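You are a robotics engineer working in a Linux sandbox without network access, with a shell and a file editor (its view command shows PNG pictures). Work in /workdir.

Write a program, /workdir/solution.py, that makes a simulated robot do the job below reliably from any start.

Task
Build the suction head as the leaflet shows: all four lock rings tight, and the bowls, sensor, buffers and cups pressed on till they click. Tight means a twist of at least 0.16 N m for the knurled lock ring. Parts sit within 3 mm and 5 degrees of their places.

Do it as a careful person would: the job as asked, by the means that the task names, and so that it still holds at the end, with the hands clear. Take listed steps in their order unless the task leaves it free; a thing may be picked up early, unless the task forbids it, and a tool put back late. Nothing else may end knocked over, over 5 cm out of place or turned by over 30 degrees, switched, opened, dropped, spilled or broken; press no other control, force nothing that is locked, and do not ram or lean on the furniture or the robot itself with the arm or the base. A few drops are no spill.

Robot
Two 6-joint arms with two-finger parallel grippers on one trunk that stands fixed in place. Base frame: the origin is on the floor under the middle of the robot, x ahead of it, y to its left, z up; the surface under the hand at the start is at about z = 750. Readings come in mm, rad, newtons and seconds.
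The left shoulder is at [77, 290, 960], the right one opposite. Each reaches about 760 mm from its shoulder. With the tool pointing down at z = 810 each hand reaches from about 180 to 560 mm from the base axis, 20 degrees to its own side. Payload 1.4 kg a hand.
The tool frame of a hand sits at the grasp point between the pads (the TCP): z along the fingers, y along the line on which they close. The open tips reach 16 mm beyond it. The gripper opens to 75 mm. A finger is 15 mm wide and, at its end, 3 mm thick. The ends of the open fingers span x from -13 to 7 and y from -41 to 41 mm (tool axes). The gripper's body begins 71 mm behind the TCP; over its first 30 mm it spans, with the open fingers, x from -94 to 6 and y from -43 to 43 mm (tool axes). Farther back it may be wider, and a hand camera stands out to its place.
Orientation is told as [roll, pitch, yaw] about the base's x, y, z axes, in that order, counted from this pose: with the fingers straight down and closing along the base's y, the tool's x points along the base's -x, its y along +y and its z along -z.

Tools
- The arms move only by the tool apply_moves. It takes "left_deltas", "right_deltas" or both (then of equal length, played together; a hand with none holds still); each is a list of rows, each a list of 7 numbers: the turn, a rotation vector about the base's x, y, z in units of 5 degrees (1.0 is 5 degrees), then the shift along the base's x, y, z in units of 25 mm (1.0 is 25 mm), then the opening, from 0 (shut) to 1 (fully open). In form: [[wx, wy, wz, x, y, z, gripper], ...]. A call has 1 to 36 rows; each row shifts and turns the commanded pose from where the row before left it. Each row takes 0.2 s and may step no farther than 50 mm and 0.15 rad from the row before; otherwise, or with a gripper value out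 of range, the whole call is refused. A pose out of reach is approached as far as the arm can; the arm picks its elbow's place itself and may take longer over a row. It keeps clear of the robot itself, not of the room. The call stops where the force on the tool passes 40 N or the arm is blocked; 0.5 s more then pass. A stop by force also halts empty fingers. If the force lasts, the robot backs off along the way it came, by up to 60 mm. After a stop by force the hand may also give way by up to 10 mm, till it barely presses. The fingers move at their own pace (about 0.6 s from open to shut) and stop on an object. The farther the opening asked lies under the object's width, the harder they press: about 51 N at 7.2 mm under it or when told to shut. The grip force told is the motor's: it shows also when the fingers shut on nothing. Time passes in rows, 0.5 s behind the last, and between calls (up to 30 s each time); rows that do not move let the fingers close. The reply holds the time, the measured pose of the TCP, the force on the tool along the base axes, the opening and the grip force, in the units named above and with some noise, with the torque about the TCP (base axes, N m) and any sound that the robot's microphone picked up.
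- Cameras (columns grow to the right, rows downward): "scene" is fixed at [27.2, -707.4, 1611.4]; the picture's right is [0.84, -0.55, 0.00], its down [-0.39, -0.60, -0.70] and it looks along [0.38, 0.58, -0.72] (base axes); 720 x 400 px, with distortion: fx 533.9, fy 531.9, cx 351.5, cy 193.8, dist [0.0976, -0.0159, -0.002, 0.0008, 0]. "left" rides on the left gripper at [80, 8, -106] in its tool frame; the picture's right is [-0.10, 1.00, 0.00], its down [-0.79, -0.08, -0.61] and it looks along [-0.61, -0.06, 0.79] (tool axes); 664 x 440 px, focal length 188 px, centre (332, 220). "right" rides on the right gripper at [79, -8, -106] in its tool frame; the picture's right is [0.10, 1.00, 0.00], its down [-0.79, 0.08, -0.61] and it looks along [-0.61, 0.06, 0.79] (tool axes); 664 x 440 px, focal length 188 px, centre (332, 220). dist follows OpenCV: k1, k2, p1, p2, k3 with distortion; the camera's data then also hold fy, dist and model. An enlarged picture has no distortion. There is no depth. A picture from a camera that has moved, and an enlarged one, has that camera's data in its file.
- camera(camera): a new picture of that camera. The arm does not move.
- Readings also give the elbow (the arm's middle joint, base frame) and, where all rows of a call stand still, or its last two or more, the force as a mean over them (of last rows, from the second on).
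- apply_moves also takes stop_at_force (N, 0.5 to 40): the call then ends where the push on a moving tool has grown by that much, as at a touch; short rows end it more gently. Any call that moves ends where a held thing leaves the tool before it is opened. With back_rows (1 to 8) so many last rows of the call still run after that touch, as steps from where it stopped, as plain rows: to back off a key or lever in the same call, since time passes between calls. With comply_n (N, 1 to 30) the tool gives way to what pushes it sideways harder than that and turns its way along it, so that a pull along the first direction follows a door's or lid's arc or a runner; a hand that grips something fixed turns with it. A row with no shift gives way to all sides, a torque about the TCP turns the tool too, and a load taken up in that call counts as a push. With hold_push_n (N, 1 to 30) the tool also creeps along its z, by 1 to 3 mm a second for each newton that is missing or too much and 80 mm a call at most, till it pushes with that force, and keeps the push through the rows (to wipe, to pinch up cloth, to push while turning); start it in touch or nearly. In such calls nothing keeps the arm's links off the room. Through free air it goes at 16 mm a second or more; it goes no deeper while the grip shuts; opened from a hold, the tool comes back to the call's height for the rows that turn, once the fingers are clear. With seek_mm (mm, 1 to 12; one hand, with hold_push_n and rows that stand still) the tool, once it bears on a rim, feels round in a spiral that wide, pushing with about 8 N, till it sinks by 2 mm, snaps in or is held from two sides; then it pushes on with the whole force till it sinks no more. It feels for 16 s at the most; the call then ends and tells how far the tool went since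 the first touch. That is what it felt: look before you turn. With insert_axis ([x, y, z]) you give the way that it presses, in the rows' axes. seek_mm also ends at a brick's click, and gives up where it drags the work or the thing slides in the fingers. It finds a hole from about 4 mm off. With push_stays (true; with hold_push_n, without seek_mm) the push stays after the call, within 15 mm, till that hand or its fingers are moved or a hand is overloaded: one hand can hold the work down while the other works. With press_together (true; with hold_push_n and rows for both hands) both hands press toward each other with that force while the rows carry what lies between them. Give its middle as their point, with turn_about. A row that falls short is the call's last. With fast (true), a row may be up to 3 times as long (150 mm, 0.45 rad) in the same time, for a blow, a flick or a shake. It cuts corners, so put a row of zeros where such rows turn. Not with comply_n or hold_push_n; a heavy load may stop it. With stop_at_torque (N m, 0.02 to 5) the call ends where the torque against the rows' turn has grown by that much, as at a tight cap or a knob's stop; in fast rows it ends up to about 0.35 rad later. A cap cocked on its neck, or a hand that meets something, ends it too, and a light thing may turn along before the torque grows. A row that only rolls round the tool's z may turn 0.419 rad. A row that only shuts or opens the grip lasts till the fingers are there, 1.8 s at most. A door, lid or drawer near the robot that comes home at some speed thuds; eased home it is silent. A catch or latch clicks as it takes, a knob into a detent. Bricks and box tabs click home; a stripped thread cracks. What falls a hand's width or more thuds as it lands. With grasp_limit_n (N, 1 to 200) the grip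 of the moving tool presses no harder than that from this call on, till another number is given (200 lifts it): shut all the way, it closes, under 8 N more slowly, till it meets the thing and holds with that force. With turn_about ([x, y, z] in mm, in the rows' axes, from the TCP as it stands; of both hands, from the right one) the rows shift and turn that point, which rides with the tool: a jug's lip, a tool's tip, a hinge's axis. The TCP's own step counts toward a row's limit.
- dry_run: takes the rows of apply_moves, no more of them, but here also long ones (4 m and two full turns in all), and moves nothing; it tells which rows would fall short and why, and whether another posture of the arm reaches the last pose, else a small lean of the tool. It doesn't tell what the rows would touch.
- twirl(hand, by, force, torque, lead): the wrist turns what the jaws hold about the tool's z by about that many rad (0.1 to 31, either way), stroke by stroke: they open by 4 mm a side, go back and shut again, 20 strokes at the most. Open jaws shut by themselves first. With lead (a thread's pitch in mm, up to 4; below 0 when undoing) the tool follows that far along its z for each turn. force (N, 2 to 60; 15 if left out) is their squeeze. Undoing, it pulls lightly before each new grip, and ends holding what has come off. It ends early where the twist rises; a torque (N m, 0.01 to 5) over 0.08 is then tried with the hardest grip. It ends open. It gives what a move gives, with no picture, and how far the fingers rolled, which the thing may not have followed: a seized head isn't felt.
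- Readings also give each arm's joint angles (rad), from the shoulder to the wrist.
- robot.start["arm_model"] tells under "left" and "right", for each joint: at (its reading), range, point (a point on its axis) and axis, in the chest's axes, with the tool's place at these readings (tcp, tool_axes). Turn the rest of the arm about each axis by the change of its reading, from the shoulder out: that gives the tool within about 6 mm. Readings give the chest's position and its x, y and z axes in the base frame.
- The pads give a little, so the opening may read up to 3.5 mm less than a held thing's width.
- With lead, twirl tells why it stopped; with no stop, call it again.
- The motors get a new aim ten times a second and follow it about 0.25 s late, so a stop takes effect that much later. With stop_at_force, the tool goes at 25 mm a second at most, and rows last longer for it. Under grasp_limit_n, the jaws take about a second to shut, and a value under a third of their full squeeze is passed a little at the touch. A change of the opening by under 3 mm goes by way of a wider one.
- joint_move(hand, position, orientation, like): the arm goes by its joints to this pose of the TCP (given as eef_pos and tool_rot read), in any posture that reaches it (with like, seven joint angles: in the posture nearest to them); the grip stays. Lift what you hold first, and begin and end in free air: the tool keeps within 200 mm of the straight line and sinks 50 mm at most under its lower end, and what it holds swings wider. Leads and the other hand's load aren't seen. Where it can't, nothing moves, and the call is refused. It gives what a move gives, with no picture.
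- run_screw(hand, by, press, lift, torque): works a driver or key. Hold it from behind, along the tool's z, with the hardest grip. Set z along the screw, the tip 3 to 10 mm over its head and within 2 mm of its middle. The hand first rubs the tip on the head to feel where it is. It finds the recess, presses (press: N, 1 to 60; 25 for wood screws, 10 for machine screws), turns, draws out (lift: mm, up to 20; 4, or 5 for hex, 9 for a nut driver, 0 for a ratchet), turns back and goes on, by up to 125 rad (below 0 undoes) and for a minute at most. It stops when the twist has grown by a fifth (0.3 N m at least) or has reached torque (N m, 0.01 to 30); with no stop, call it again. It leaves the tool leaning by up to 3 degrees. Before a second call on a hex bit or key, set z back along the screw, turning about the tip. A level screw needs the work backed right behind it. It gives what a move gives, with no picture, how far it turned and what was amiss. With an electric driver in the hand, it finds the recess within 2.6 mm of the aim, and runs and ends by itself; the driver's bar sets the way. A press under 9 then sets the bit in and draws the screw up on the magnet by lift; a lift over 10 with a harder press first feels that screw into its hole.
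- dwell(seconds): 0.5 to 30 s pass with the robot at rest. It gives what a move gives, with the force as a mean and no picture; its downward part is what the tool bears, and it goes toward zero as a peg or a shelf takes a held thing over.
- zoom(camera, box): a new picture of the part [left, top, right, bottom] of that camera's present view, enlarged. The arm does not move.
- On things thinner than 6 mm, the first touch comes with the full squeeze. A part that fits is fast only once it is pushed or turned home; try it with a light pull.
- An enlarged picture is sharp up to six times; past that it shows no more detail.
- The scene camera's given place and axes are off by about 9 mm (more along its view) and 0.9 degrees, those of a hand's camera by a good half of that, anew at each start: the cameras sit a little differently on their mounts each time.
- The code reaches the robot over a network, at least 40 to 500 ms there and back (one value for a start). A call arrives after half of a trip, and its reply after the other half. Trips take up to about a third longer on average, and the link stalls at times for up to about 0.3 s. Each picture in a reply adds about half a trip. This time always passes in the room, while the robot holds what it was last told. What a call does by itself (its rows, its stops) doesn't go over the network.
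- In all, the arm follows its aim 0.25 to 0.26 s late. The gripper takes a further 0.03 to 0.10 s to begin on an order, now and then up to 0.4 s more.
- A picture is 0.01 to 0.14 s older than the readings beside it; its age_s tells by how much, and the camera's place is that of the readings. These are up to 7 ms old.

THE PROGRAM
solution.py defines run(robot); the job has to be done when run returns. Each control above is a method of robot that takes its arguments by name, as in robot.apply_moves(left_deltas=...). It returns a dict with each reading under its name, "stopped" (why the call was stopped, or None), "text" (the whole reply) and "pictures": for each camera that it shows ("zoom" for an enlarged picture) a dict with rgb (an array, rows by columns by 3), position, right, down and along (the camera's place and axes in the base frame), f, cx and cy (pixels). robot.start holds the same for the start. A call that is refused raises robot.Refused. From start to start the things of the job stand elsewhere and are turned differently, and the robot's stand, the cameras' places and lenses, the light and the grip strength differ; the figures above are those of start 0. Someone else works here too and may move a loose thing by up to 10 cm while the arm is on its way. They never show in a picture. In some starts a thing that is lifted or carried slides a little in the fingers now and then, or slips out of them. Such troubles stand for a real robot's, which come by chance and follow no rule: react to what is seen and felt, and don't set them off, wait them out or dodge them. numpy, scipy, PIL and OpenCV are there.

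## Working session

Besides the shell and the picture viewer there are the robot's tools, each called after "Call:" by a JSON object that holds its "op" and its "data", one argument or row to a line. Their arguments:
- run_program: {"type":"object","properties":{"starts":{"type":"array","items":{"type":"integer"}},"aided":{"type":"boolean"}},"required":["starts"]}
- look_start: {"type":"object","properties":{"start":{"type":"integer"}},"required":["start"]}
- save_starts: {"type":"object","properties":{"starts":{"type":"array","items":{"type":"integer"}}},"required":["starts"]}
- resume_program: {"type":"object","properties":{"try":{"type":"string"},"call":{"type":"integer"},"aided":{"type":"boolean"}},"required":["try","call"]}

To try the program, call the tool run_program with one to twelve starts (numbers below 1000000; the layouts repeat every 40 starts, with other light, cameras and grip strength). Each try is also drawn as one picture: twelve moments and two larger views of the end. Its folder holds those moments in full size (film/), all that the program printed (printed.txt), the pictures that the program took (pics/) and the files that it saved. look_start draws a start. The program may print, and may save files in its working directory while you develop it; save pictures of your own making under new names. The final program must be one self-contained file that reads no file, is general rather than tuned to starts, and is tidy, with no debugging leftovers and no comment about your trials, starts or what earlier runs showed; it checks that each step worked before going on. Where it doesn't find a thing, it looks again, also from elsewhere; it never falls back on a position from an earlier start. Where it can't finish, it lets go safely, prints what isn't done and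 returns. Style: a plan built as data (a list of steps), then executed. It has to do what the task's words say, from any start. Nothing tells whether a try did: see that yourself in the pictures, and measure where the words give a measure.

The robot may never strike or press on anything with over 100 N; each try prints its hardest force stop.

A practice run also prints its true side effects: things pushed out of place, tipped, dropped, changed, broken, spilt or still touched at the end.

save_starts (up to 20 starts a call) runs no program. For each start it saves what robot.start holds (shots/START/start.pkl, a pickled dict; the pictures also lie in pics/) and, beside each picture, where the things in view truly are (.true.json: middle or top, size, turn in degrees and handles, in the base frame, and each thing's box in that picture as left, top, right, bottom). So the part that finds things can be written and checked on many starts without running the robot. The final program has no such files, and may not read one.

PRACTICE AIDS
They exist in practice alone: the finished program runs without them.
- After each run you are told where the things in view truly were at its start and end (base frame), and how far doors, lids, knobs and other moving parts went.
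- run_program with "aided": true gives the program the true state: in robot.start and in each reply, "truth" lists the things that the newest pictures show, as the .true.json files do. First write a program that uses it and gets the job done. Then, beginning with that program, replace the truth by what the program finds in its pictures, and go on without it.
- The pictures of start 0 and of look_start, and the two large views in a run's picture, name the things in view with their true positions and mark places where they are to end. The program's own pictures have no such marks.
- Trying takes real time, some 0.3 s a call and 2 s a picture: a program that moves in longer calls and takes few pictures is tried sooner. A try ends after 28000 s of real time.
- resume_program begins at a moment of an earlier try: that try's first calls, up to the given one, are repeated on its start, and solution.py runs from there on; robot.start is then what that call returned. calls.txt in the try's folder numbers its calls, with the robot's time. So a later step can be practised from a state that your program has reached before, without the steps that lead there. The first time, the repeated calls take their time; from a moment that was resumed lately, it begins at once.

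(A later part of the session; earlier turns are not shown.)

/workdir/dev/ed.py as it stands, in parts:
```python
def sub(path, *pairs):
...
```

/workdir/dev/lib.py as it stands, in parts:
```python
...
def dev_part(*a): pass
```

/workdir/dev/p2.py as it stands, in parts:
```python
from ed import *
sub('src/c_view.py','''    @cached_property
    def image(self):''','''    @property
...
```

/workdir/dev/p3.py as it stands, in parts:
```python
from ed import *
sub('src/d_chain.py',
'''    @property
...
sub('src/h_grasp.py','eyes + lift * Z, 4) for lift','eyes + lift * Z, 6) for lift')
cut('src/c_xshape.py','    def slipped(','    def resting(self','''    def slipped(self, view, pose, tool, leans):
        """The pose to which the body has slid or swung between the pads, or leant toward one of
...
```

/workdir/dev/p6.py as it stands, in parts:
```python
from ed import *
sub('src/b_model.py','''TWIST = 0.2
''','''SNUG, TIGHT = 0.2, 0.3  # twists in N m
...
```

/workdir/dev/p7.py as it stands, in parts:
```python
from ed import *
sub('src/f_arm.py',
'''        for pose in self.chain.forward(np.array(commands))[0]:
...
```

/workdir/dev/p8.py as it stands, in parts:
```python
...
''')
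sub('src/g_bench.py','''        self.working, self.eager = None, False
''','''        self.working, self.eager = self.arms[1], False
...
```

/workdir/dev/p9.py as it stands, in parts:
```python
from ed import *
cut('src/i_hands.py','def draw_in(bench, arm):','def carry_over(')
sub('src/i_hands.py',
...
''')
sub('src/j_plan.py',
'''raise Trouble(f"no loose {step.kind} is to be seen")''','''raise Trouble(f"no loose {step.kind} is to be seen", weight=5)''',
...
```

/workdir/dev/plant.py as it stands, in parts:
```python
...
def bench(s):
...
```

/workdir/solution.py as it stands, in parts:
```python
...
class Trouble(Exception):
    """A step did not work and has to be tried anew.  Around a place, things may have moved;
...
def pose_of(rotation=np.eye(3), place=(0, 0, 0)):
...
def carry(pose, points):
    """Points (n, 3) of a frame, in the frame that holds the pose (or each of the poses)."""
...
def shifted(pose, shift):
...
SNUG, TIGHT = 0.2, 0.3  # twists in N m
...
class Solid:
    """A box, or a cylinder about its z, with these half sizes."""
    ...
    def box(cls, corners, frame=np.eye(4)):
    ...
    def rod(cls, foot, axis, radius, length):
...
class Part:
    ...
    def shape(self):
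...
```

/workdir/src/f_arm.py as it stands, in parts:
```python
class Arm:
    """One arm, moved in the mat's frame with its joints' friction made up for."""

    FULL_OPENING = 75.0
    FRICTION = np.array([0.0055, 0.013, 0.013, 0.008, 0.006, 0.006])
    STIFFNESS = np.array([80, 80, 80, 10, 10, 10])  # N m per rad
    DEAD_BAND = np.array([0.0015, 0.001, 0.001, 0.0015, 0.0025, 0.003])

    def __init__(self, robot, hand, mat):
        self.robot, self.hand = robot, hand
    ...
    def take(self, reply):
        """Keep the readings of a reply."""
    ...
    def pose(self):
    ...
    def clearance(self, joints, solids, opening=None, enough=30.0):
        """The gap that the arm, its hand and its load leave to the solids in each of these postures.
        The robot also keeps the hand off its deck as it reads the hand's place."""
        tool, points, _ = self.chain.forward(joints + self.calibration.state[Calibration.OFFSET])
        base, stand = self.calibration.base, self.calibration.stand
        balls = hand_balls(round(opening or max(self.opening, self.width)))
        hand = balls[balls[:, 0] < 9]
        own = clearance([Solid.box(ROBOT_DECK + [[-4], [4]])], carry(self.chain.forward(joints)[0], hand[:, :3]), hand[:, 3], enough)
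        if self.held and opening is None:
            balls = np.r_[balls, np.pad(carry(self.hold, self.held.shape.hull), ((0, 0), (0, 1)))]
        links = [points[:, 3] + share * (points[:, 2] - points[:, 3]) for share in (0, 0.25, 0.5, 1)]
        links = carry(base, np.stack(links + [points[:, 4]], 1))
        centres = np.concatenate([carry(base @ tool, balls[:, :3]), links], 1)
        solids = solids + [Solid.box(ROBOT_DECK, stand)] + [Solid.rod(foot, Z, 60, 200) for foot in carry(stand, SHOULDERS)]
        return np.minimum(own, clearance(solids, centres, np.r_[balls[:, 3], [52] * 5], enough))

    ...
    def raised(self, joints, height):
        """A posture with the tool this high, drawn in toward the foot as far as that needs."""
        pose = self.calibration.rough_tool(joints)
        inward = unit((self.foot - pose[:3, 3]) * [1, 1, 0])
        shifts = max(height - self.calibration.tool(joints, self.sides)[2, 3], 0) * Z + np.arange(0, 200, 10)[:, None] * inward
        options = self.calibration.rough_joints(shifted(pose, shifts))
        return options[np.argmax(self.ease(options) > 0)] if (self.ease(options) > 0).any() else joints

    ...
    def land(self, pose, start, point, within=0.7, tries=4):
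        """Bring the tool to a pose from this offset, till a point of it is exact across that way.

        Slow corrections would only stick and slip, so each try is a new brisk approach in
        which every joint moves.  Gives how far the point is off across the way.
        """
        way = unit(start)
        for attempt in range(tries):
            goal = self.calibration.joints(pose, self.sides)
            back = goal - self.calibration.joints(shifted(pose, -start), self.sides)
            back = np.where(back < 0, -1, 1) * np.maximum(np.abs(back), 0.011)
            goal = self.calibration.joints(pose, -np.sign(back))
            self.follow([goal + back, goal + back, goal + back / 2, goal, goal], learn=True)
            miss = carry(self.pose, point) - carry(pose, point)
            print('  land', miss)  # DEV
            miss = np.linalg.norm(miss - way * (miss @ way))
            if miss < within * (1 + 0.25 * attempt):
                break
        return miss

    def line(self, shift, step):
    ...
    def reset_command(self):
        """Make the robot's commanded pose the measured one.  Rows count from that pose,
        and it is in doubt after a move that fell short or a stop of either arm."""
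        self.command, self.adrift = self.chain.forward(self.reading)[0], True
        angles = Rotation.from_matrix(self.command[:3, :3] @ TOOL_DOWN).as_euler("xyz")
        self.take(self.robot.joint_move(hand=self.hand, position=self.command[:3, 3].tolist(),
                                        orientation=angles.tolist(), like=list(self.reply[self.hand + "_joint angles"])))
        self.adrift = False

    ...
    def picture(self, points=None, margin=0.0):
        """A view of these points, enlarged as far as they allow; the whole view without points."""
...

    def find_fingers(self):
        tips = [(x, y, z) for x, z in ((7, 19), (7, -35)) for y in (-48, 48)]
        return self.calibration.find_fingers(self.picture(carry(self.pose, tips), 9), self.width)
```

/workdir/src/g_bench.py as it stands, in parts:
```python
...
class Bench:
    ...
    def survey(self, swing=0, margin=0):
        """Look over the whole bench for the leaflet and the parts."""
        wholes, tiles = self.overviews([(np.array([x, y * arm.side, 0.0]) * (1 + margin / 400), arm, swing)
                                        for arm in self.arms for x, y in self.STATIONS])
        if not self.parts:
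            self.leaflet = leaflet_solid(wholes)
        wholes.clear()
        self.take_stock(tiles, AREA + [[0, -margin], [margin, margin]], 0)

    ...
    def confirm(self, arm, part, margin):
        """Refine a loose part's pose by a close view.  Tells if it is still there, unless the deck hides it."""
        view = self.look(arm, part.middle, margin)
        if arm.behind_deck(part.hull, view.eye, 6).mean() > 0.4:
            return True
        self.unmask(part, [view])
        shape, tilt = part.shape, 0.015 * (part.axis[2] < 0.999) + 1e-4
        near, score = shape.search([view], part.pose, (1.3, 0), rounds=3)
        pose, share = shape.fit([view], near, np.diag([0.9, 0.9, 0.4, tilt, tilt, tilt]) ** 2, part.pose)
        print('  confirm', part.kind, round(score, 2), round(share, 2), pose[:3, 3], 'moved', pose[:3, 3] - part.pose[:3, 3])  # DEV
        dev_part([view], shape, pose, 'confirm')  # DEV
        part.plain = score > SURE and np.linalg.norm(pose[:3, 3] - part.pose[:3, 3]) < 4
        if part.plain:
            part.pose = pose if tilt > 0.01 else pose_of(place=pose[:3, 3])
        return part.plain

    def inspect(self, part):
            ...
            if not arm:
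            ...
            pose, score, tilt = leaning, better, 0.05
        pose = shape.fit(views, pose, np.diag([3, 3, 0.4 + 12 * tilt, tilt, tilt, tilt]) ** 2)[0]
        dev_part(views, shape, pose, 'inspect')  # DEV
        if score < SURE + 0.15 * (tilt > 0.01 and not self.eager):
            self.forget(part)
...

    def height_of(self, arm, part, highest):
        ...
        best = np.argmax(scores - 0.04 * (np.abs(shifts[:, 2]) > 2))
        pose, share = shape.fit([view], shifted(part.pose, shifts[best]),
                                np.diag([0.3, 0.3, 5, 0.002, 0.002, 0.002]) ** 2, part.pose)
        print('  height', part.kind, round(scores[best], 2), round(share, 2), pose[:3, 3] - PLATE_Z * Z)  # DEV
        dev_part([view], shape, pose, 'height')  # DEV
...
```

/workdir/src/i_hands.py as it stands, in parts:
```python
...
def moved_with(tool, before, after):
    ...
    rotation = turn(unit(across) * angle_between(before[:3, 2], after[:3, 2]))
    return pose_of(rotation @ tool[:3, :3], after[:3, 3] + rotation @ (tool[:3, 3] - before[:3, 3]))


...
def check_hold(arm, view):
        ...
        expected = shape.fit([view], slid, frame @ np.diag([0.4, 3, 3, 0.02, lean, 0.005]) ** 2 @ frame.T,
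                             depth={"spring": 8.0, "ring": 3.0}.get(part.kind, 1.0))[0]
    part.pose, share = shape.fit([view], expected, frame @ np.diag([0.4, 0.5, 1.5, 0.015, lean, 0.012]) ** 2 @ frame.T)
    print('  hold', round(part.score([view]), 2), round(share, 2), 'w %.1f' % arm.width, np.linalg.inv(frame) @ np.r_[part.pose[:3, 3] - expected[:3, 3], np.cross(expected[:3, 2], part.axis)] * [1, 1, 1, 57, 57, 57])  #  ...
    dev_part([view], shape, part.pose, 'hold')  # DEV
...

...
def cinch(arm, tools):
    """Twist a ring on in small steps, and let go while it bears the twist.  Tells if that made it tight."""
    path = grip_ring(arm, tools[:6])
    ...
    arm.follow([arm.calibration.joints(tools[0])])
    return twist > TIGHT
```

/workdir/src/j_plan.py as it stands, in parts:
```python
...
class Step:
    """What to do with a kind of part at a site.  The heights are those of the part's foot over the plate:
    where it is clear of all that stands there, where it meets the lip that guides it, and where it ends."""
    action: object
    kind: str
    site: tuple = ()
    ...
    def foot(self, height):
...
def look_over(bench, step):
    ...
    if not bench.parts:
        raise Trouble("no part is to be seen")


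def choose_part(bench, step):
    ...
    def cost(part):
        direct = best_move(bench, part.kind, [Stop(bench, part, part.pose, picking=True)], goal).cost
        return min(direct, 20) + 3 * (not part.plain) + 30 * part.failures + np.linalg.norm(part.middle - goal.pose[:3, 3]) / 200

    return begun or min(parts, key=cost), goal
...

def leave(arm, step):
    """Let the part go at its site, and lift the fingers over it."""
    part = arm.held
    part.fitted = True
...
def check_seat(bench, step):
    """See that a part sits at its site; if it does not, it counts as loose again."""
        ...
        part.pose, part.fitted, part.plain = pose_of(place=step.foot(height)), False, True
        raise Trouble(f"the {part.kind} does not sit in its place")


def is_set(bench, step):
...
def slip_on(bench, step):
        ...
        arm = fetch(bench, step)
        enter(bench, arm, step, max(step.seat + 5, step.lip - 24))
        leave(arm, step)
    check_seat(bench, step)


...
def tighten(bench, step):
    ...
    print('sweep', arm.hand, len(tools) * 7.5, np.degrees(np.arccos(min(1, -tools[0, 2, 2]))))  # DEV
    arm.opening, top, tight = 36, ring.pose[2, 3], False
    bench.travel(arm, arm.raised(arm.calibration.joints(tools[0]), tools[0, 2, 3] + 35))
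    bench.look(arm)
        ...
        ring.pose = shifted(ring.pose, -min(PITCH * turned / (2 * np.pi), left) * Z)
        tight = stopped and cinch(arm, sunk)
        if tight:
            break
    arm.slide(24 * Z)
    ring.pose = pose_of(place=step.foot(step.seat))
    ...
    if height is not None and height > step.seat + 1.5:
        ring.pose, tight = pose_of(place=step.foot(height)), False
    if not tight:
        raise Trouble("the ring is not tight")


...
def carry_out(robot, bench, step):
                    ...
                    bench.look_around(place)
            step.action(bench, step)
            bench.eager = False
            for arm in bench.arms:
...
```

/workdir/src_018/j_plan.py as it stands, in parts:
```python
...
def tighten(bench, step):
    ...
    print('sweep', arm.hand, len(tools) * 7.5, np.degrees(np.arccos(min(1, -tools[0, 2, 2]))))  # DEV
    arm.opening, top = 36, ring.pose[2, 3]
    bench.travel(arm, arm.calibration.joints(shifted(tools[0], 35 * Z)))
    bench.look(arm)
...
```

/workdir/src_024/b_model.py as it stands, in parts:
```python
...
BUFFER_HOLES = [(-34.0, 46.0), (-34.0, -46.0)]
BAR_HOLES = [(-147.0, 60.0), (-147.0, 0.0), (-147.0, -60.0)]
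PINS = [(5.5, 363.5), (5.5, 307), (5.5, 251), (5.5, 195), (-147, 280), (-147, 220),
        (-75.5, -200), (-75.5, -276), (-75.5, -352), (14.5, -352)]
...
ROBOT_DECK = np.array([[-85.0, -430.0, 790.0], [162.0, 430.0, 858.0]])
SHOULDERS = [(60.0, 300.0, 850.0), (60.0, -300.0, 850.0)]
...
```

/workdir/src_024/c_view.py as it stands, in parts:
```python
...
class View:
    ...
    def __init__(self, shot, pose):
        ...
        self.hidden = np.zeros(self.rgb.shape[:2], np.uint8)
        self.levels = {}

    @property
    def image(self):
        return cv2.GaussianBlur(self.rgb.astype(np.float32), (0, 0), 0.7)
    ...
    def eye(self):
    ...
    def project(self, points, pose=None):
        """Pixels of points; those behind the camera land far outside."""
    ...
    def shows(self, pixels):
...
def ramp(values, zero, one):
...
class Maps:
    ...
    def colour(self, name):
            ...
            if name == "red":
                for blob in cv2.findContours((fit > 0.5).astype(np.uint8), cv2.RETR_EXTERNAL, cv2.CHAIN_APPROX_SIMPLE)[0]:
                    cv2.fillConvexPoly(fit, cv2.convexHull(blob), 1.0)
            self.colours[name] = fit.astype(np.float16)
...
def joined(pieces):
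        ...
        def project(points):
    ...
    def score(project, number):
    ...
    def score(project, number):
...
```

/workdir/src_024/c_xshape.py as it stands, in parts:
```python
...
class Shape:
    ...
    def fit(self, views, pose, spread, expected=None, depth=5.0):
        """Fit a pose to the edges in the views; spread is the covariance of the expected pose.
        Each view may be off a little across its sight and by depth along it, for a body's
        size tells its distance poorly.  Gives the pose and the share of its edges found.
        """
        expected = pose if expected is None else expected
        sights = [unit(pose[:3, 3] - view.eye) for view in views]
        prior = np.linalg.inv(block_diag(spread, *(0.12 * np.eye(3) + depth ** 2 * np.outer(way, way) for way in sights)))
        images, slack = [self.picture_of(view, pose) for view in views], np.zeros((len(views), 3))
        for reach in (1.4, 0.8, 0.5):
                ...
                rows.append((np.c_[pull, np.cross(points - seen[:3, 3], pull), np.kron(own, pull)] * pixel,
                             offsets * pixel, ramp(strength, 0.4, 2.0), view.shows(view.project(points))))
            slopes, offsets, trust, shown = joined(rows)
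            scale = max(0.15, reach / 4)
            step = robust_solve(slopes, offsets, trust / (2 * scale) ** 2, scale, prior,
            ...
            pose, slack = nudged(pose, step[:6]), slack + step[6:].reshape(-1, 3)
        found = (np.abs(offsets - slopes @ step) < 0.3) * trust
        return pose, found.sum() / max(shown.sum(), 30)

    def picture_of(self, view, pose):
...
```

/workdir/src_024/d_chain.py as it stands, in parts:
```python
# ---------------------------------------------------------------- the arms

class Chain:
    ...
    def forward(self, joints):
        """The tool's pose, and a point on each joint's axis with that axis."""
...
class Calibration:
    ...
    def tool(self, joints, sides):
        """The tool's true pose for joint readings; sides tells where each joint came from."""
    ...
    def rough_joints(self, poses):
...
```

```bash
cd /workdir && grep -h '^fingers' runs/02[3457]*/dev.txt | awk '{print $2}' | sort -n | head -3; cp -r src src_027 && cd dev && cat > p10.py <<'E'
from ed import *
sub('src/b_model.py','BAR_HOLES = [(-147.0, 60.0), (-147.0, 0.0), (-147.0, -60.0)]\n','')
sub('src/c_view.py',
'''                for blob in cv2.findContours((fit > 0.5).astype(np.uint8), cv2.RETR_EXTERNAL, cv2.CHAIN_APPROX_SIMPLE)[0]:
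''','''                blobs = cv2.findContours((fit > 0.5).astype(np.uint8), cv2.RETR_EXTERNAL, cv2.CHAIN_APPROX_SIMPLE)[0]
                for blob in blobs:
''')
sub('src/c_xshape.py',
'''        prior = np.linalg.inv(block_diag(spread, *(0.12 * np.eye(3) + depth ** 2 * np.outer(way, way) for way in sights)))
''','''        doubts = [0.12 * np.eye(3) + depth ** 2 * np.outer(way, way) for way in sights]
        prior = np.linalg.inv(block_diag(spread, *doubts))
''',
'''        size tells its distance poorly.  Gives the pose and the share of its edges found.
''','''        size tells its distance poorly.
''',
'''                             offsets * pixel, ramp(strength, 0.4, 2.0), view.shows(view.project(points))))
            slopes, offsets, trust, shown = joined(rows)
''','''                             offsets * pixel, ramp(strength, 0.4, 2.0)))
            slopes, offsets, trust = joined(rows)
''',
'''        found = (np.abs(offsets - slopes @ step) < 0.3) * trust
        return pose, found.sum() / max(shown.sum(), 30)
''','''        return pose
''')
sub('src/d_chain.py','# ---------------------------------------------------------------- the arms\n','# ---------------------------------------------------------------- where an arm is\n')
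sub('src/f_arm.py',
'class Arm:\n','# ---------------------------------------------------------------- moving an arm\n\nclass Arm:\n',
'''        own = clearance([Solid.box(ROBOT_DECK + [[-4], [4]])], carry(self.chain.forward(joints)[0], hand[:, :3]), hand[:, 3], enough)
''','''        as_read = carry(self.chain.forward(joints)[0], hand[:, :3])
        own = clearance([Solid.box(ROBOT_DECK + [[-4], [4]])], as_read, hand[:, 3], enough)
''',
'''        solids = solids + [Solid.box(ROBOT_DECK, stand)] + [Solid.rod(foot, Z, 60, 200) for foot in carry(stand, SHOULDERS)]
        return np.minimum(own, clearance(solids, centres,''','''        body = [Solid.box(ROBOT_DECK, stand)] + [Solid.rod(foot, Z, 60, 200) for foot in carry(stand, SHOULDERS)]
        return np.minimum(own, clearance(solids + body, centres,''',
'''        shifts = max(height - self.calibration.tool(joints, self.sides)[2, 3], 0) * Z + np.arange(0, 200, 10)[:, None] * inward
        options = self.calibration.rough_joints(shifted(pose, shifts))
''','''        lift = max(height - self.calibration.tool(joints, self.sides)[2, 3], 0)
        options = self.calibration.rough_joints(shifted(pose, lift * Z + np.arange(0, 200, 10)[:, None] * inward))
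''',
'''        self.take(self.robot.joint_move(hand=self.hand, position=self.command[:3, 3].tolist(),
                                        orientation=angles.tolist(), like=list(self.reply[self.hand + "_joint angles"])))
''','''        posture = list(self.reply[self.hand + "_joint angles"])
        self.take(self.robot.joint_move(hand=self.hand, position=self.command[:3, 3].tolist(),
                                        orientation=angles.tolist(), like=posture))
''',
'''        which every joint moves.  Gives how far the point is off across the way.
''','''        which every joint moves.
''',
'''            miss = np.linalg.norm(miss - way * (miss @ way))
            if miss < within * (1 + 0.25 * attempt):
                break
        return miss
''','''            if np.linalg.norm(miss - way * (miss @ way)) < within * (1 + 0.25 * attempt):
                break
''',
'''    def find_fingers(self):
        tips = [(x, y, z) for x, z in ((7, 19), (7, -35)) for y in (-48, 48)]
        return self.calibration.find_fingers(self.picture(carry(self.pose, tips), 9), self.width)
''','''    def find_fingers(self):
        """Take pictures of the fingers till one tells how the camera sits on the hand."""
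        tips = [(x, y, z) for x, z in ((7, 19), (7, -35)) for y in (-48, 48)]
        for _ in range(3):
            if self.calibration.find_fingers(self.picture(carry(self.pose, tips), 9), self.width):
                break
''')
sub('src/g_bench.py',
'''        pose, share = shape.fit([view], near,''','''        pose = shape.fit([view], near,''',
"round(score, 2), round(share, 2), pose[:3, 3], 'moved'","round(score, 2), pose[:3, 3], 'moved'",
''' ** 2)[0]
        dev_part(views''',''' ** 2)
        dev_part(views''',
'''        pose, share = shape.fit([view], shifted(part.pose, shifts[best]),
                                np.diag(''','''        pose = shape.fit([view], shifted(part.pose, shifts[best]),
                         np.diag(''',
"round(scores[best], 2), round(share, 2),","round(scores[best], 2),",
'''        if not self.parts:
            self.leaflet''','''        if not any(view.located for view in wholes):
            raise Trouble("the base plate is not to be seen")
        if not self.parts:
            self.leaflet''')
sub('src/i_hands.py',
'''.get(part.kind, 1.0))[0]
    part.pose, share = shape.fit(''','''.get(part.kind, 1.0))
    part.pose = shape.fit(''',
"round(part.score([view]), 2), round(share, 2),","round(part.score([view]), 2),")
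sub('src/j_plan.py',
'''        return min(direct, 20) + 3 * (not part.plain) + 30 * part.failures + np.linalg.norm(part.middle - goal.pose[:3, 3]) / 200
''','''        distance = np.linalg.norm(part.middle - goal.pose[:3, 3])
        return min(direct, 20) + 3 * (not part.plain) + 30 * part.failures + distance / 200
''',
'''        raise Trouble("no part is to be seen")
''','''        raise Trouble(f"no part is to be seen on the {step.kind}")
''')
sub('src/c_view.py','''        self.levels = {}
''','''        self.levels = {}
        self.bare = self.hidden  # what the robot alone hides
        self.located = False  # the pose is fitted to the fixture
''')
E
python p10.py && python build.py && cd .. && awk 'length>120{print FILENAME":"FNR": "length}' solution.py; python -c "
import runpy; m=runpy.run_path('solution.py'); print(len(m['PLAN'])); print(*m['PLAN'],sep='; ')"; sed -n '/^def run/,$p' solution.py; head -8 solution.py
```

```text
0.6610169491525424
0.6612903225806451
0.6612903225806451
24
look over the bench; slip on the spring at (38.0, 95.0); slip on the spring at (38.0, -95.0); slip on the spring at (-38.0, 95.0); slip on the spring at (-38.0, -95.0); slip on the ring at (38.0, 95.0); tighten the ring at (38.0, 95.0); slip on the ring at (38.0, -95.0); tighten the ring at (38.0, -95.0); slip on the ring at (-38.0, 95.0); tighten the ring at (-38.0, 95.0); slip on the ring at (-38.0, -95.0); tighten the ring at (-38.0, -95.0); slip on the filter at (30.0, 31.0); slip on the filter at (30.0, -31.0); press on the bowl at (30.0, 31.0); press on the bowl at (30.0, -31.0); press on the sensor at (-34.0, 0.0); press on the buffer at (-34.0, 46.0); press on the buffer at (-34.0, -46.0); press on the cup at (38.0, 95.0); press on the cup at (38.0, -95.0); press on the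 cup at (-38.0, 95.0); press on the cup at (-38.0, -95.0)
def run(robot):
    bench, todo = Bench(robot), list(PLAN)
    while todo and carry_out(robot, bench, todo[0]):
        todo.pop(0)
    finish(robot, bench)
    for step in todo:
        print(f"not done: {step}")
"""Build the suction head as the leaflet shows.

All places are kept in the mat's frame: the origin lies on the mat under the
middle of the base plate, x points toward the leaflet, y to the left, z up.
Lengths are in mm, angles in rad.  Poses are 4 x 4 matrices.
"""
from dataclasses import dataclass
from functools import cache
```

```bash
cd /workdir/dev && cat > p11.py <<'E'
from ed import *
sub('src/c_view.py','self.bare = self.hidden  #','self.bare = self.hidden.copy()  #')
sub('src/i_hands.py',
'''and let go while it bears the twist.  Tells if that made it tight."""''','''and let go while it bears the twist.  Gives that twist."""''',
'''    return twist > TIGHT
''','''    return twist
''')
sub('src/j_plan.py',
'''    where it is clear of all that stands there, where it meets the lip that guides it, and where it ends."""
''','''    where it is clear of all that stands there, where it meets the lip that guides it, and where it ends.
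    The action checks its own work: it gives what it has measured, or raises Trouble."""
''',
'''on the {step.kind}")
''','''on the {step.kind}")
    return f"{len(bench.parts)} parts seen"
''',
'''        raise Trouble(f"the {part.kind} does not sit in its place")
''','''        raise Trouble(f"the {part.kind} does not sit in its place")
    return f"seen {abs(height - step.seat):.1f} mm from its seat"
''',
'''step.lip - 24))
        leave(arm, step)
    check_seat(bench, step)
''','''step.lip - 24))
        leave(arm, step)
    return check_seat(bench, step)
''',
'''        leave(arm, step)
    check_seat(bench, step)
''','''        leave(arm, step)
    return "clicked, " + check_seat(bench, step)
''',
'''    arm.opening, top, tight = 36, ring.pose[2, 3], False
''','''    arm.opening, top = 36, ring.pose[2, 3]
''',
'''        tight = stopped and cinch(arm, sunk)
        if tight:
            break
''','''        twist = cinch(arm, sunk) if stopped else 0
        if twist > TIGHT:
            break
''',
'''        ring.pose, tight = pose_of(place=step.foot(height)), False
    if not tight:
        raise Trouble("the ring is not tight")
''','''        ring.pose = pose_of(place=step.foot(height))
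        raise Trouble("the ring is not screwed down")
    if twist <= TIGHT:
        raise Trouble("the ring is not tight")
    return f"bears a twist of {twist:.2f} N m"
''',
'''            step.action(bench, step)
''','''            finding = step.action(bench, step)
            print(f"done: {step}: {finding}")
''')
E
python p11.py && python build.py && cd .. && awk 'length>120{print FILENAME":"FNR": "length}' solution.py; python -c "import runpy; runpy.run_path('solution.py')"; sed -n '/^def tighten/,/^PLAN/p' solution.py; cp solution.py final_028.py; md5sum solution.py
```

```text
def tighten(bench, step):
    """Screw a ring down in strokes, till it bears the twist that makes it tight."""
    ring = bench.part_at(step.kind, step.site)
    arm, tools = sweep_around(bench, ring)
    arm.opening, top = 36, ring.pose[2, 3]
    bench.travel(arm, arm.raised(arm.calibration.joints(tools[0]), tools[0, 2, 3] + 35))
    bench.look(arm)
    arm.land(shifted(tools[0], 16 * Z), 9 * Z, PADS[0], 1.2)
    arm.descend(tools[0][2, 3])
    for _ in range(int(9 * 48 / (len(tools) - 1))):
        left, sunk = ring.pose[2, 3] - PLATE_Z - step.seat, shifted(tools, (ring.pose[2, 3] - top) * Z)
        turned, stopped = stroke(arm, sunk, left > PITCH * (0.6 + len(tools) / 48))
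        ring.pose = shifted(ring.pose, -min(PITCH * turned / (2 * np.pi), left) * Z)
        twist = cinch(arm, sunk) if stopped else 0
        if twist > TIGHT:
            break
    arm.slide(24 * Z)
    ring.pose = pose_of(place=step.foot(step.seat))
    height = seen_height(bench, step, ring, 1.5)
    if height is not None and height > step.seat + 1.5:
        ring.pose = pose_of(place=step.foot(height))
        raise Trouble("the ring is not screwed down")
    if twist <= TIGHT:
        raise Trouble("the ring is not tight")
    return f"bears a twist of {twist:.2f} N m"


PLAN = [
7dfc51054a873582dcd618c92ef516f8  solution.py
```

Call:
{"op": "run_program", "data": {
  "starts": [90,93,87]
}}

```text
start 90: the program ran to its end; ended at 1420 s after 964 calls; force stops 0; side effects: none; picture: runs/028_start90/film.png
truly, at the start (base frame, mm): coil spring middle [440.0, 195.0, 775.0], turned 101.0 degrees; coil spring middle [442.0, 394.0, 763.0], turned -151.0 degrees; coil spring middle [302.0, 371.0, 757.0], turned -179.0 degrees; coil spring middle [430.0, 103.0, 775.0], turned -63.0 degrees; air filter middle [368.0, 375.0, 762.0], turned -146.0 degrees; air filter middle [407.0, 316.0, 774.0], turned -77.0 degrees; knurled lock ring middle [352.0, -127.0, 769.0], turned 71.0 degrees; suction cup middle [311.0, -342.0, 780.0], turned 126.0 degrees; knurled lock ring middle [342.0, 91.0, 769.0], turned -7.0 degrees; suction cup middle [402.0, -347.0, 780.0], turned 2.0 degrees; knurled lock ring middle [234.0, 281.0, 760.0], turned 30.0 degrees; suction cup middle [247.0, -266.0, 780.0], turned 79.0 degrees; knurled lock ring middle [235.0, 177.0, 761.0], turned -158.0 degrees; suction cup middle [476.0, -419.0, 780.0], turned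 -84.0 degrees; filter bowl middle [301.0, -173.0, 780.0], turned 91.0 degrees; buffer peg middle [451.0, 279.0, 790.0], turned 29.0 degrees
truly, at the end (base frame, mm): coil spring middle [483.0, 50.0, 807.0], turned 21.0 degrees; coil spring middle [407.0, -140.0, 807.0], turned 7.0 degrees; coil spring middle [483.0, -140.0, 807.0], turned -41.0 degrees; air filter middle [476.0, -76.0, 813.0], turned 78.0 degrees; air filter middle [475.0, -14.0, 813.0], turned -114.0 degrees; knurled lock ring middle [483.0, -140.0, 828.0], turned 94.0 degrees; suction cup middle [483.0, -140.0, 855.0], turned 163.0 degrees; knurled lock ring middle [483.0, 50.0, 828.0], turned 40.0 degrees; suction cup middle [483.0, 50.0, 855.0], turned 47.0 degrees; knurled lock ring middle [407.0, -140.0, 828.0], turned -97.0 degrees; suction cup middle [407.0, -140.0, 855.0], turned 123.0 degrees; knurled lock ring middle [407.0, 50.0, 828.0], turned 8.0 degrees; suction cup middle [407.0, 50.0, 855.0], turned -24.0 degrees; filter bowl middle [475.0, -14.0, 813.0], turned 129.0 degrees; buffer peg middle [411.0, -91.0, 808.0], turned -31.0 degrees; filter bowl middle [475.0, -76.0, 813.0], turned 15.0 degrees
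done: look over the bench: 19 parts seen
done: slip on the spring at (38.0, 95.0): seen 0.5 mm from its seat
done: slip on the spring at (38.0, -95.0): seen 0.1 mm from its seat
done: slip on the spring at (-38.0, 95.0): seen 1.5 mm from its seat
done: slip on the spring at (-38.0, -95.0): seen 0.3 mm from its seat
slip on the ring at (38.0, 95.0): the ring is gone from its place
done: slip on the ring at (38.0, 95.0): seen 0.3 mm from its seat
done: tighten the ring at (38.0, 95.0): bears a twist of 0.53 N m
done: slip on the ring at (38.0, -95.0): seen 0.2 mm from its seat
done: tighten the ring at (38.0, -95.0): bears a twist of 0.36 N m
done: slip on the ring at (-38.0, 95.0): seen 0.7 mm from its seat
done: tighten the ring at (-38.0, 95.0): bears a twist of 0.33 N m
done: slip on the ring at (-38.0, -95.0): seen 0.3 mm from its seat
done: tighten the ring at (-38.0, -95.0): bears a twist of 0.37 N m
done: slip on the filter at (30.0, 31.0): seen 0.4 mm from its seat
done: slip on the filter at (30.0, -31.0): seen 0.3 mm from its seat
done: press on the bowl at (30.0, 31.0): clicked, seen 0.2 mm from its seat
done: press on the bowl at (30.0, -31.0): clicked, seen 0.2 mm from its seat
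done: press on the sensor at (-34.0, 0.0): clicked, seen 1.0 mm from its seat
done: press on the buffer at (-34.0, 46.0): clicked, seen 0.4 mm from its seat
done: press on the buffer at (-34.0, -46.0): clicked, seen 0.0 mm from its seat
done: press on the cup at (38.0, 95.0): clicked, seen 0.2 mm from its seat
done: press on the cup at (38.0, -95.0): clicked, seen 0.1 mm from its seat
done: press on the cup at (-38.0, 95.0): clicked, seen 0.3 mm from its seat
done: press on the cup at (-38.0, -95.0): clicked, seen 0.6 mm from its seat

start 93: the program ran to its end; ended at 1663 s after 1058 calls; force stops 0; side effects: none; picture: runs/028_start93/film.png
truly, at the start (base frame, mm): coil spring middle [280.0, 2.0, 763.0], turned -12.0 degrees; coil spring middle [496.0, 318.0, 763.0], turned 86.0 degrees; coil spring middle [339.0, 201.0, 775.0], turned -116.0 degrees; coil spring middle [299.0, 279.0, 775.0], turned -147.0 degrees; air filter middle [322.0, 157.0, 774.0], turned 88.0 degrees; air filter middle [271.0, 109.0, 759.0], turned 90.0 degrees; knurled lock ring middle [493.0, 252.0, 769.0], turned 32.0 degrees; suction cup middle [363.0, -401.0, 780.0], turned 93.0 degrees; knurled lock ring middle [311.0, 48.0, 769.0], turned 145.0 degrees; suction cup middle [384.0, -294.0, 780.0], turned -96.0 degrees; knurled lock ring middle [400.0, 359.0, 757.0], turned 66.0 degrees; suction cup middle [301.0, -361.0, 780.0], turned -55.0 degrees; knurled lock ring middle [445.0, 170.0, 769.0], turned -67.0 degrees; suction cup middle [504.0, -494.0, 780.0], turned -144.0 degrees; filter bowl middle [546.0, -325.0, 780.0], turned 173.0 degrees; buffer peg middle [440.0, -242.0, 790.0], turned 170.0 degrees
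truly, at the end (base frame, mm): coil spring middle [457.0, -190.0, 807.0], turned 84.0 degrees; coil spring middle [457.0, 1.0, 807.0], turned -43.0 degrees; coil spring middle [534.0, 0.0, 807.0], turned 170.0 degrees; coil spring middle [532.0, -190.0, 807.0], turned 152.0 degrees; air filter middle [525.0, -65.0, 813.0], turned 54.0 degrees; air filter middle [525.0, -126.0, 813.0], turned 76.0 degrees; knurled lock ring middle [458.0, 0.0, 828.0], turned -65.0 degrees; suction cup middle [533.0, -190.0, 855.0], turned 123.0 degrees; knurled lock ring middle [533.0, -190.0, 828.0], turned 100.0 degrees; suction cup middle [534.0, 0.0, 855.0], turned -66.0 degrees; knurled lock ring middle [457.0, -190.0, 828.0], turned 36.0 degrees; suction cup middle [458.0, 0.0, 855.0], turned 13.0 degrees; knurled lock ring middle [534.0, 0.0, 828.0], turned -81.0 degrees; suction cup middle [457.0, -190.0, 856.0], turned -100.0 degrees; filter bowl middle [525.0, -126.0, 813.0], turned -164.0 degrees; buffer peg middle [462.0, -49.0, 808.0], turned -92.0 degrees
done: look over the bench: 19 parts seen
done: slip on the spring at (38.0, 95.0): seen 0.3 mm from its seat
done: slip on the spring at (38.0, -95.0): seen 0.5 mm from its seat
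done: slip on the spring at (-38.0, 95.0): seen 0.6 mm from its seat
done: slip on the spring at (-38.0, -95.0): seen 1.0 mm from its seat
done: slip on the ring at (38.0, 95.0): seen 1.2 mm from its seat
done: tighten the ring at (38.0, 95.0): bears a twist of 0.40 N m
done: slip on the ring at (38.0, -95.0): seen 0.4 mm from its seat
done: tighten the ring at (38.0, -95.0): bears a twist of 0.35 N m
done: slip on the ring at (-38.0, 95.0): seen 0.2 mm from its seat
done: tighten the ring at (-38.0, 95.0): bears a twist of 0.32 N m
done: slip on the ring at (-38.0, -95.0): seen 0.1 mm from its seat
done: tighten the ring at (-38.0, -95.0): bears a twist of 0.38 N m
done: slip on the filter at (30.0, 31.0): seen 0.6 mm from its seat
done: slip on the filter at (30.0, -31.0): seen 0.1 mm from its seat
press on the bowl at (30.0, 31.0): the bowl is gone from its place
done: press on the bowl at (30.0, 31.0): clicked, seen 0.2 mm from its seat
done: press on the bowl at (30.0, -31.0): clicked, seen 0.6 mm from its seat
done: press on the sensor at (-34.0, 0.0): clicked, seen 0.9 mm from its seat
done: press on the buffer at (-34.0, 46.0): clicked, seen 1.0 mm from its seat
done: press on the buffer at (-34.0, -46.0): clicked, seen 0.2 mm from its seat
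done: press on the cup at (38.0, 95.0): clicked, seen 0.1 mm from its seat
done: press on the cup at (38.0, -95.0): clicked, seen 0.0 mm from its seat
done: press on the cup at (-38.0, 95.0): clicked, seen 0.9 mm from its seat
done: press on the cup at (-38.0, -95.0): clicked, seen 1.5 mm from its seat

start 87: the program ran to its end; ended at 1487 s after 1056 calls; force stops 0; side effects: none; picture: runs/028_start87/film.png
truly, at the start (base frame, mm): coil spring middle [493.0, -269.0, 775.0], turned 90.0 degrees; coil spring middle [598.0, -55.0, 775.0], turned -120.0 degrees; coil spring middle [663.0, -16.0, 763.0], turned -155.0 degrees; coil spring middle [425.0, -40.0, 763.0], turned 120.0 degrees; air filter middle [290.0, -168.0, 762.0], turned 74.0 degrees; air filter middle [366.0, -125.0, 774.0], turned -64.0 degrees; knurled lock ring middle [510.0, -145.0, 769.0], turned 43.0 degrees; suction cup middle [209.0, -381.0, 780.0], turned -129.0 degrees; knurled lock ring middle [528.0, -11.0, 769.0], turned -135.0 degrees; knurled lock ring middle [355.0, -171.0, 769.0], turned -132.0 degrees; suction cup middle [286.0, -608.0, 780.0], turned 145.0 degrees; knurled lock ring middle [434.0, -91.0, 769.0], turned 61.0 degrees; suction cup middle [165.0, -738.0, 768.0], turned 18.0 degrees; filter bowl middle [238.0, -509.0, 780.0], turned -56.0 degrees; buffer peg middle [623.0, -127.0, 790.0], turned -53.0 degrees; filter bowl middle [304.0, -530.0, 780.0], turned 53.0 degrees
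truly, at the end (base frame, mm): coil spring middle [482.0, -342.0, 807.0], turned 54.0 degrees; coil spring middle [349.0, -476.0, 807.0], turned 179.0 degrees; coil spring middle [294.0, -422.0, 807.0], turned 127.0 degrees; coil spring middle [429.0, -288.0, 807.0], turned -10.0 degrees; air filter middle [388.0, -426.0, 813.0], turned 93.0 degrees; air filter middle [432.0, -382.0, 813.0], turned -103.0 degrees; knurled lock ring middle [483.0, -342.0, 828.0], turned 28.0 degrees; suction cup middle [483.0, -342.0, 855.0], turned 96.0 degrees; knurled lock ring middle [295.0, -422.0, 828.0], turned 165.0 degrees; suction cup middle [295.0, -422.0, 855.0], turned -10.0 degrees; knurled lock ring middle [349.0, -476.0, 828.0], turned 139.0 degrees; suction cup middle [348.0, -476.0, 855.0], turned 175.0 degrees; knurled lock ring middle [430.0, -288.0, 828.0], turned 9.0 degrees; suction cup middle [430.0, -288.0, 855.0], turned 100.0 degrees; filter bowl middle [388.0, -425.0, 813.0], turned -34.0 degrees; buffer peg middle [398.0, -326.0, 808.0], turned -106.0 degrees
done: look over the bench: 18 parts seen
done: slip on the spring at (38.0, 95.0): seen 1.1 mm from its seat
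done: slip on the spring at (38.0, -95.0): seen 0.3 mm from its seat
done: slip on the spring at (-38.0, 95.0): seen 0.9 mm from its seat
done: slip on the spring at (-38.0, -95.0): seen 1.2 mm from its seat
done: slip on the ring at (38.0, 95.0): seen 0.2 mm from its seat
done: tighten the ring at (38.0, 95.0): bears a twist of 0.44 N m
done: slip on the ring at (38.0, -95.0): seen 0.3 mm from its seat
done: tighten the ring at (38.0, -95.0): bears a twist of 0.45 N m
done: slip on the ring at (-38.0, 95.0): seen 0.1 mm from its seat
done: tighten the ring at (-38.0, 95.0): bears a twist of 0.40 N m
done: slip on the ring at (-38.0, -95.0): seen 0.0 mm from its seat
done: tighten the ring at (-38.0, -95.0): bears a twist of 0.43 N m
done: slip on the filter at (30.0, 31.0): seen 0.5 mm from its seat
done: slip on the filter at (30.0, -31.0): seen 0.0 mm from its seat
done: press on the bowl at (30.0, 31.0): clicked, seen 0.0 mm from its seat
done: press on the bowl at (30.0, -31.0): clicked, seen 0.0 mm from its seat
press on the sensor at (-34.0, 0.0): the arm does not get there
done: press on the sensor at (-34.0, 0.0): clicked, seen 0.3 mm from its seat
done: press on the buffer at (-34.0, 46.0): clicked, seen 0.1 mm from its seat
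done: press on the buffer at (-34.0, -46.0): clicked, seen 0.0 mm from its seat
done: press on the cup at (38.0, 95.0): clicked, seen 0.2 mm from its seat
done: press on the cup at (38.0, -95.0): clicked, seen 1.0 mm from its seat
done: press on the cup at (-38.0, 95.0): clicked, seen 0.3 mm from its seat
done: press on the cup at (-38.0, -95.0): clicked, seen 0.3 mm from its seat
```

```bash
cd /workdir && md5sum solution.py final_028.py && wc -l solution.py
```

```text
7dfc51054a873582dcd618c92ef516f8  solution.py
7dfc51054a873582dcd618c92ef516f8  final_028.py
2281 solution.py
```

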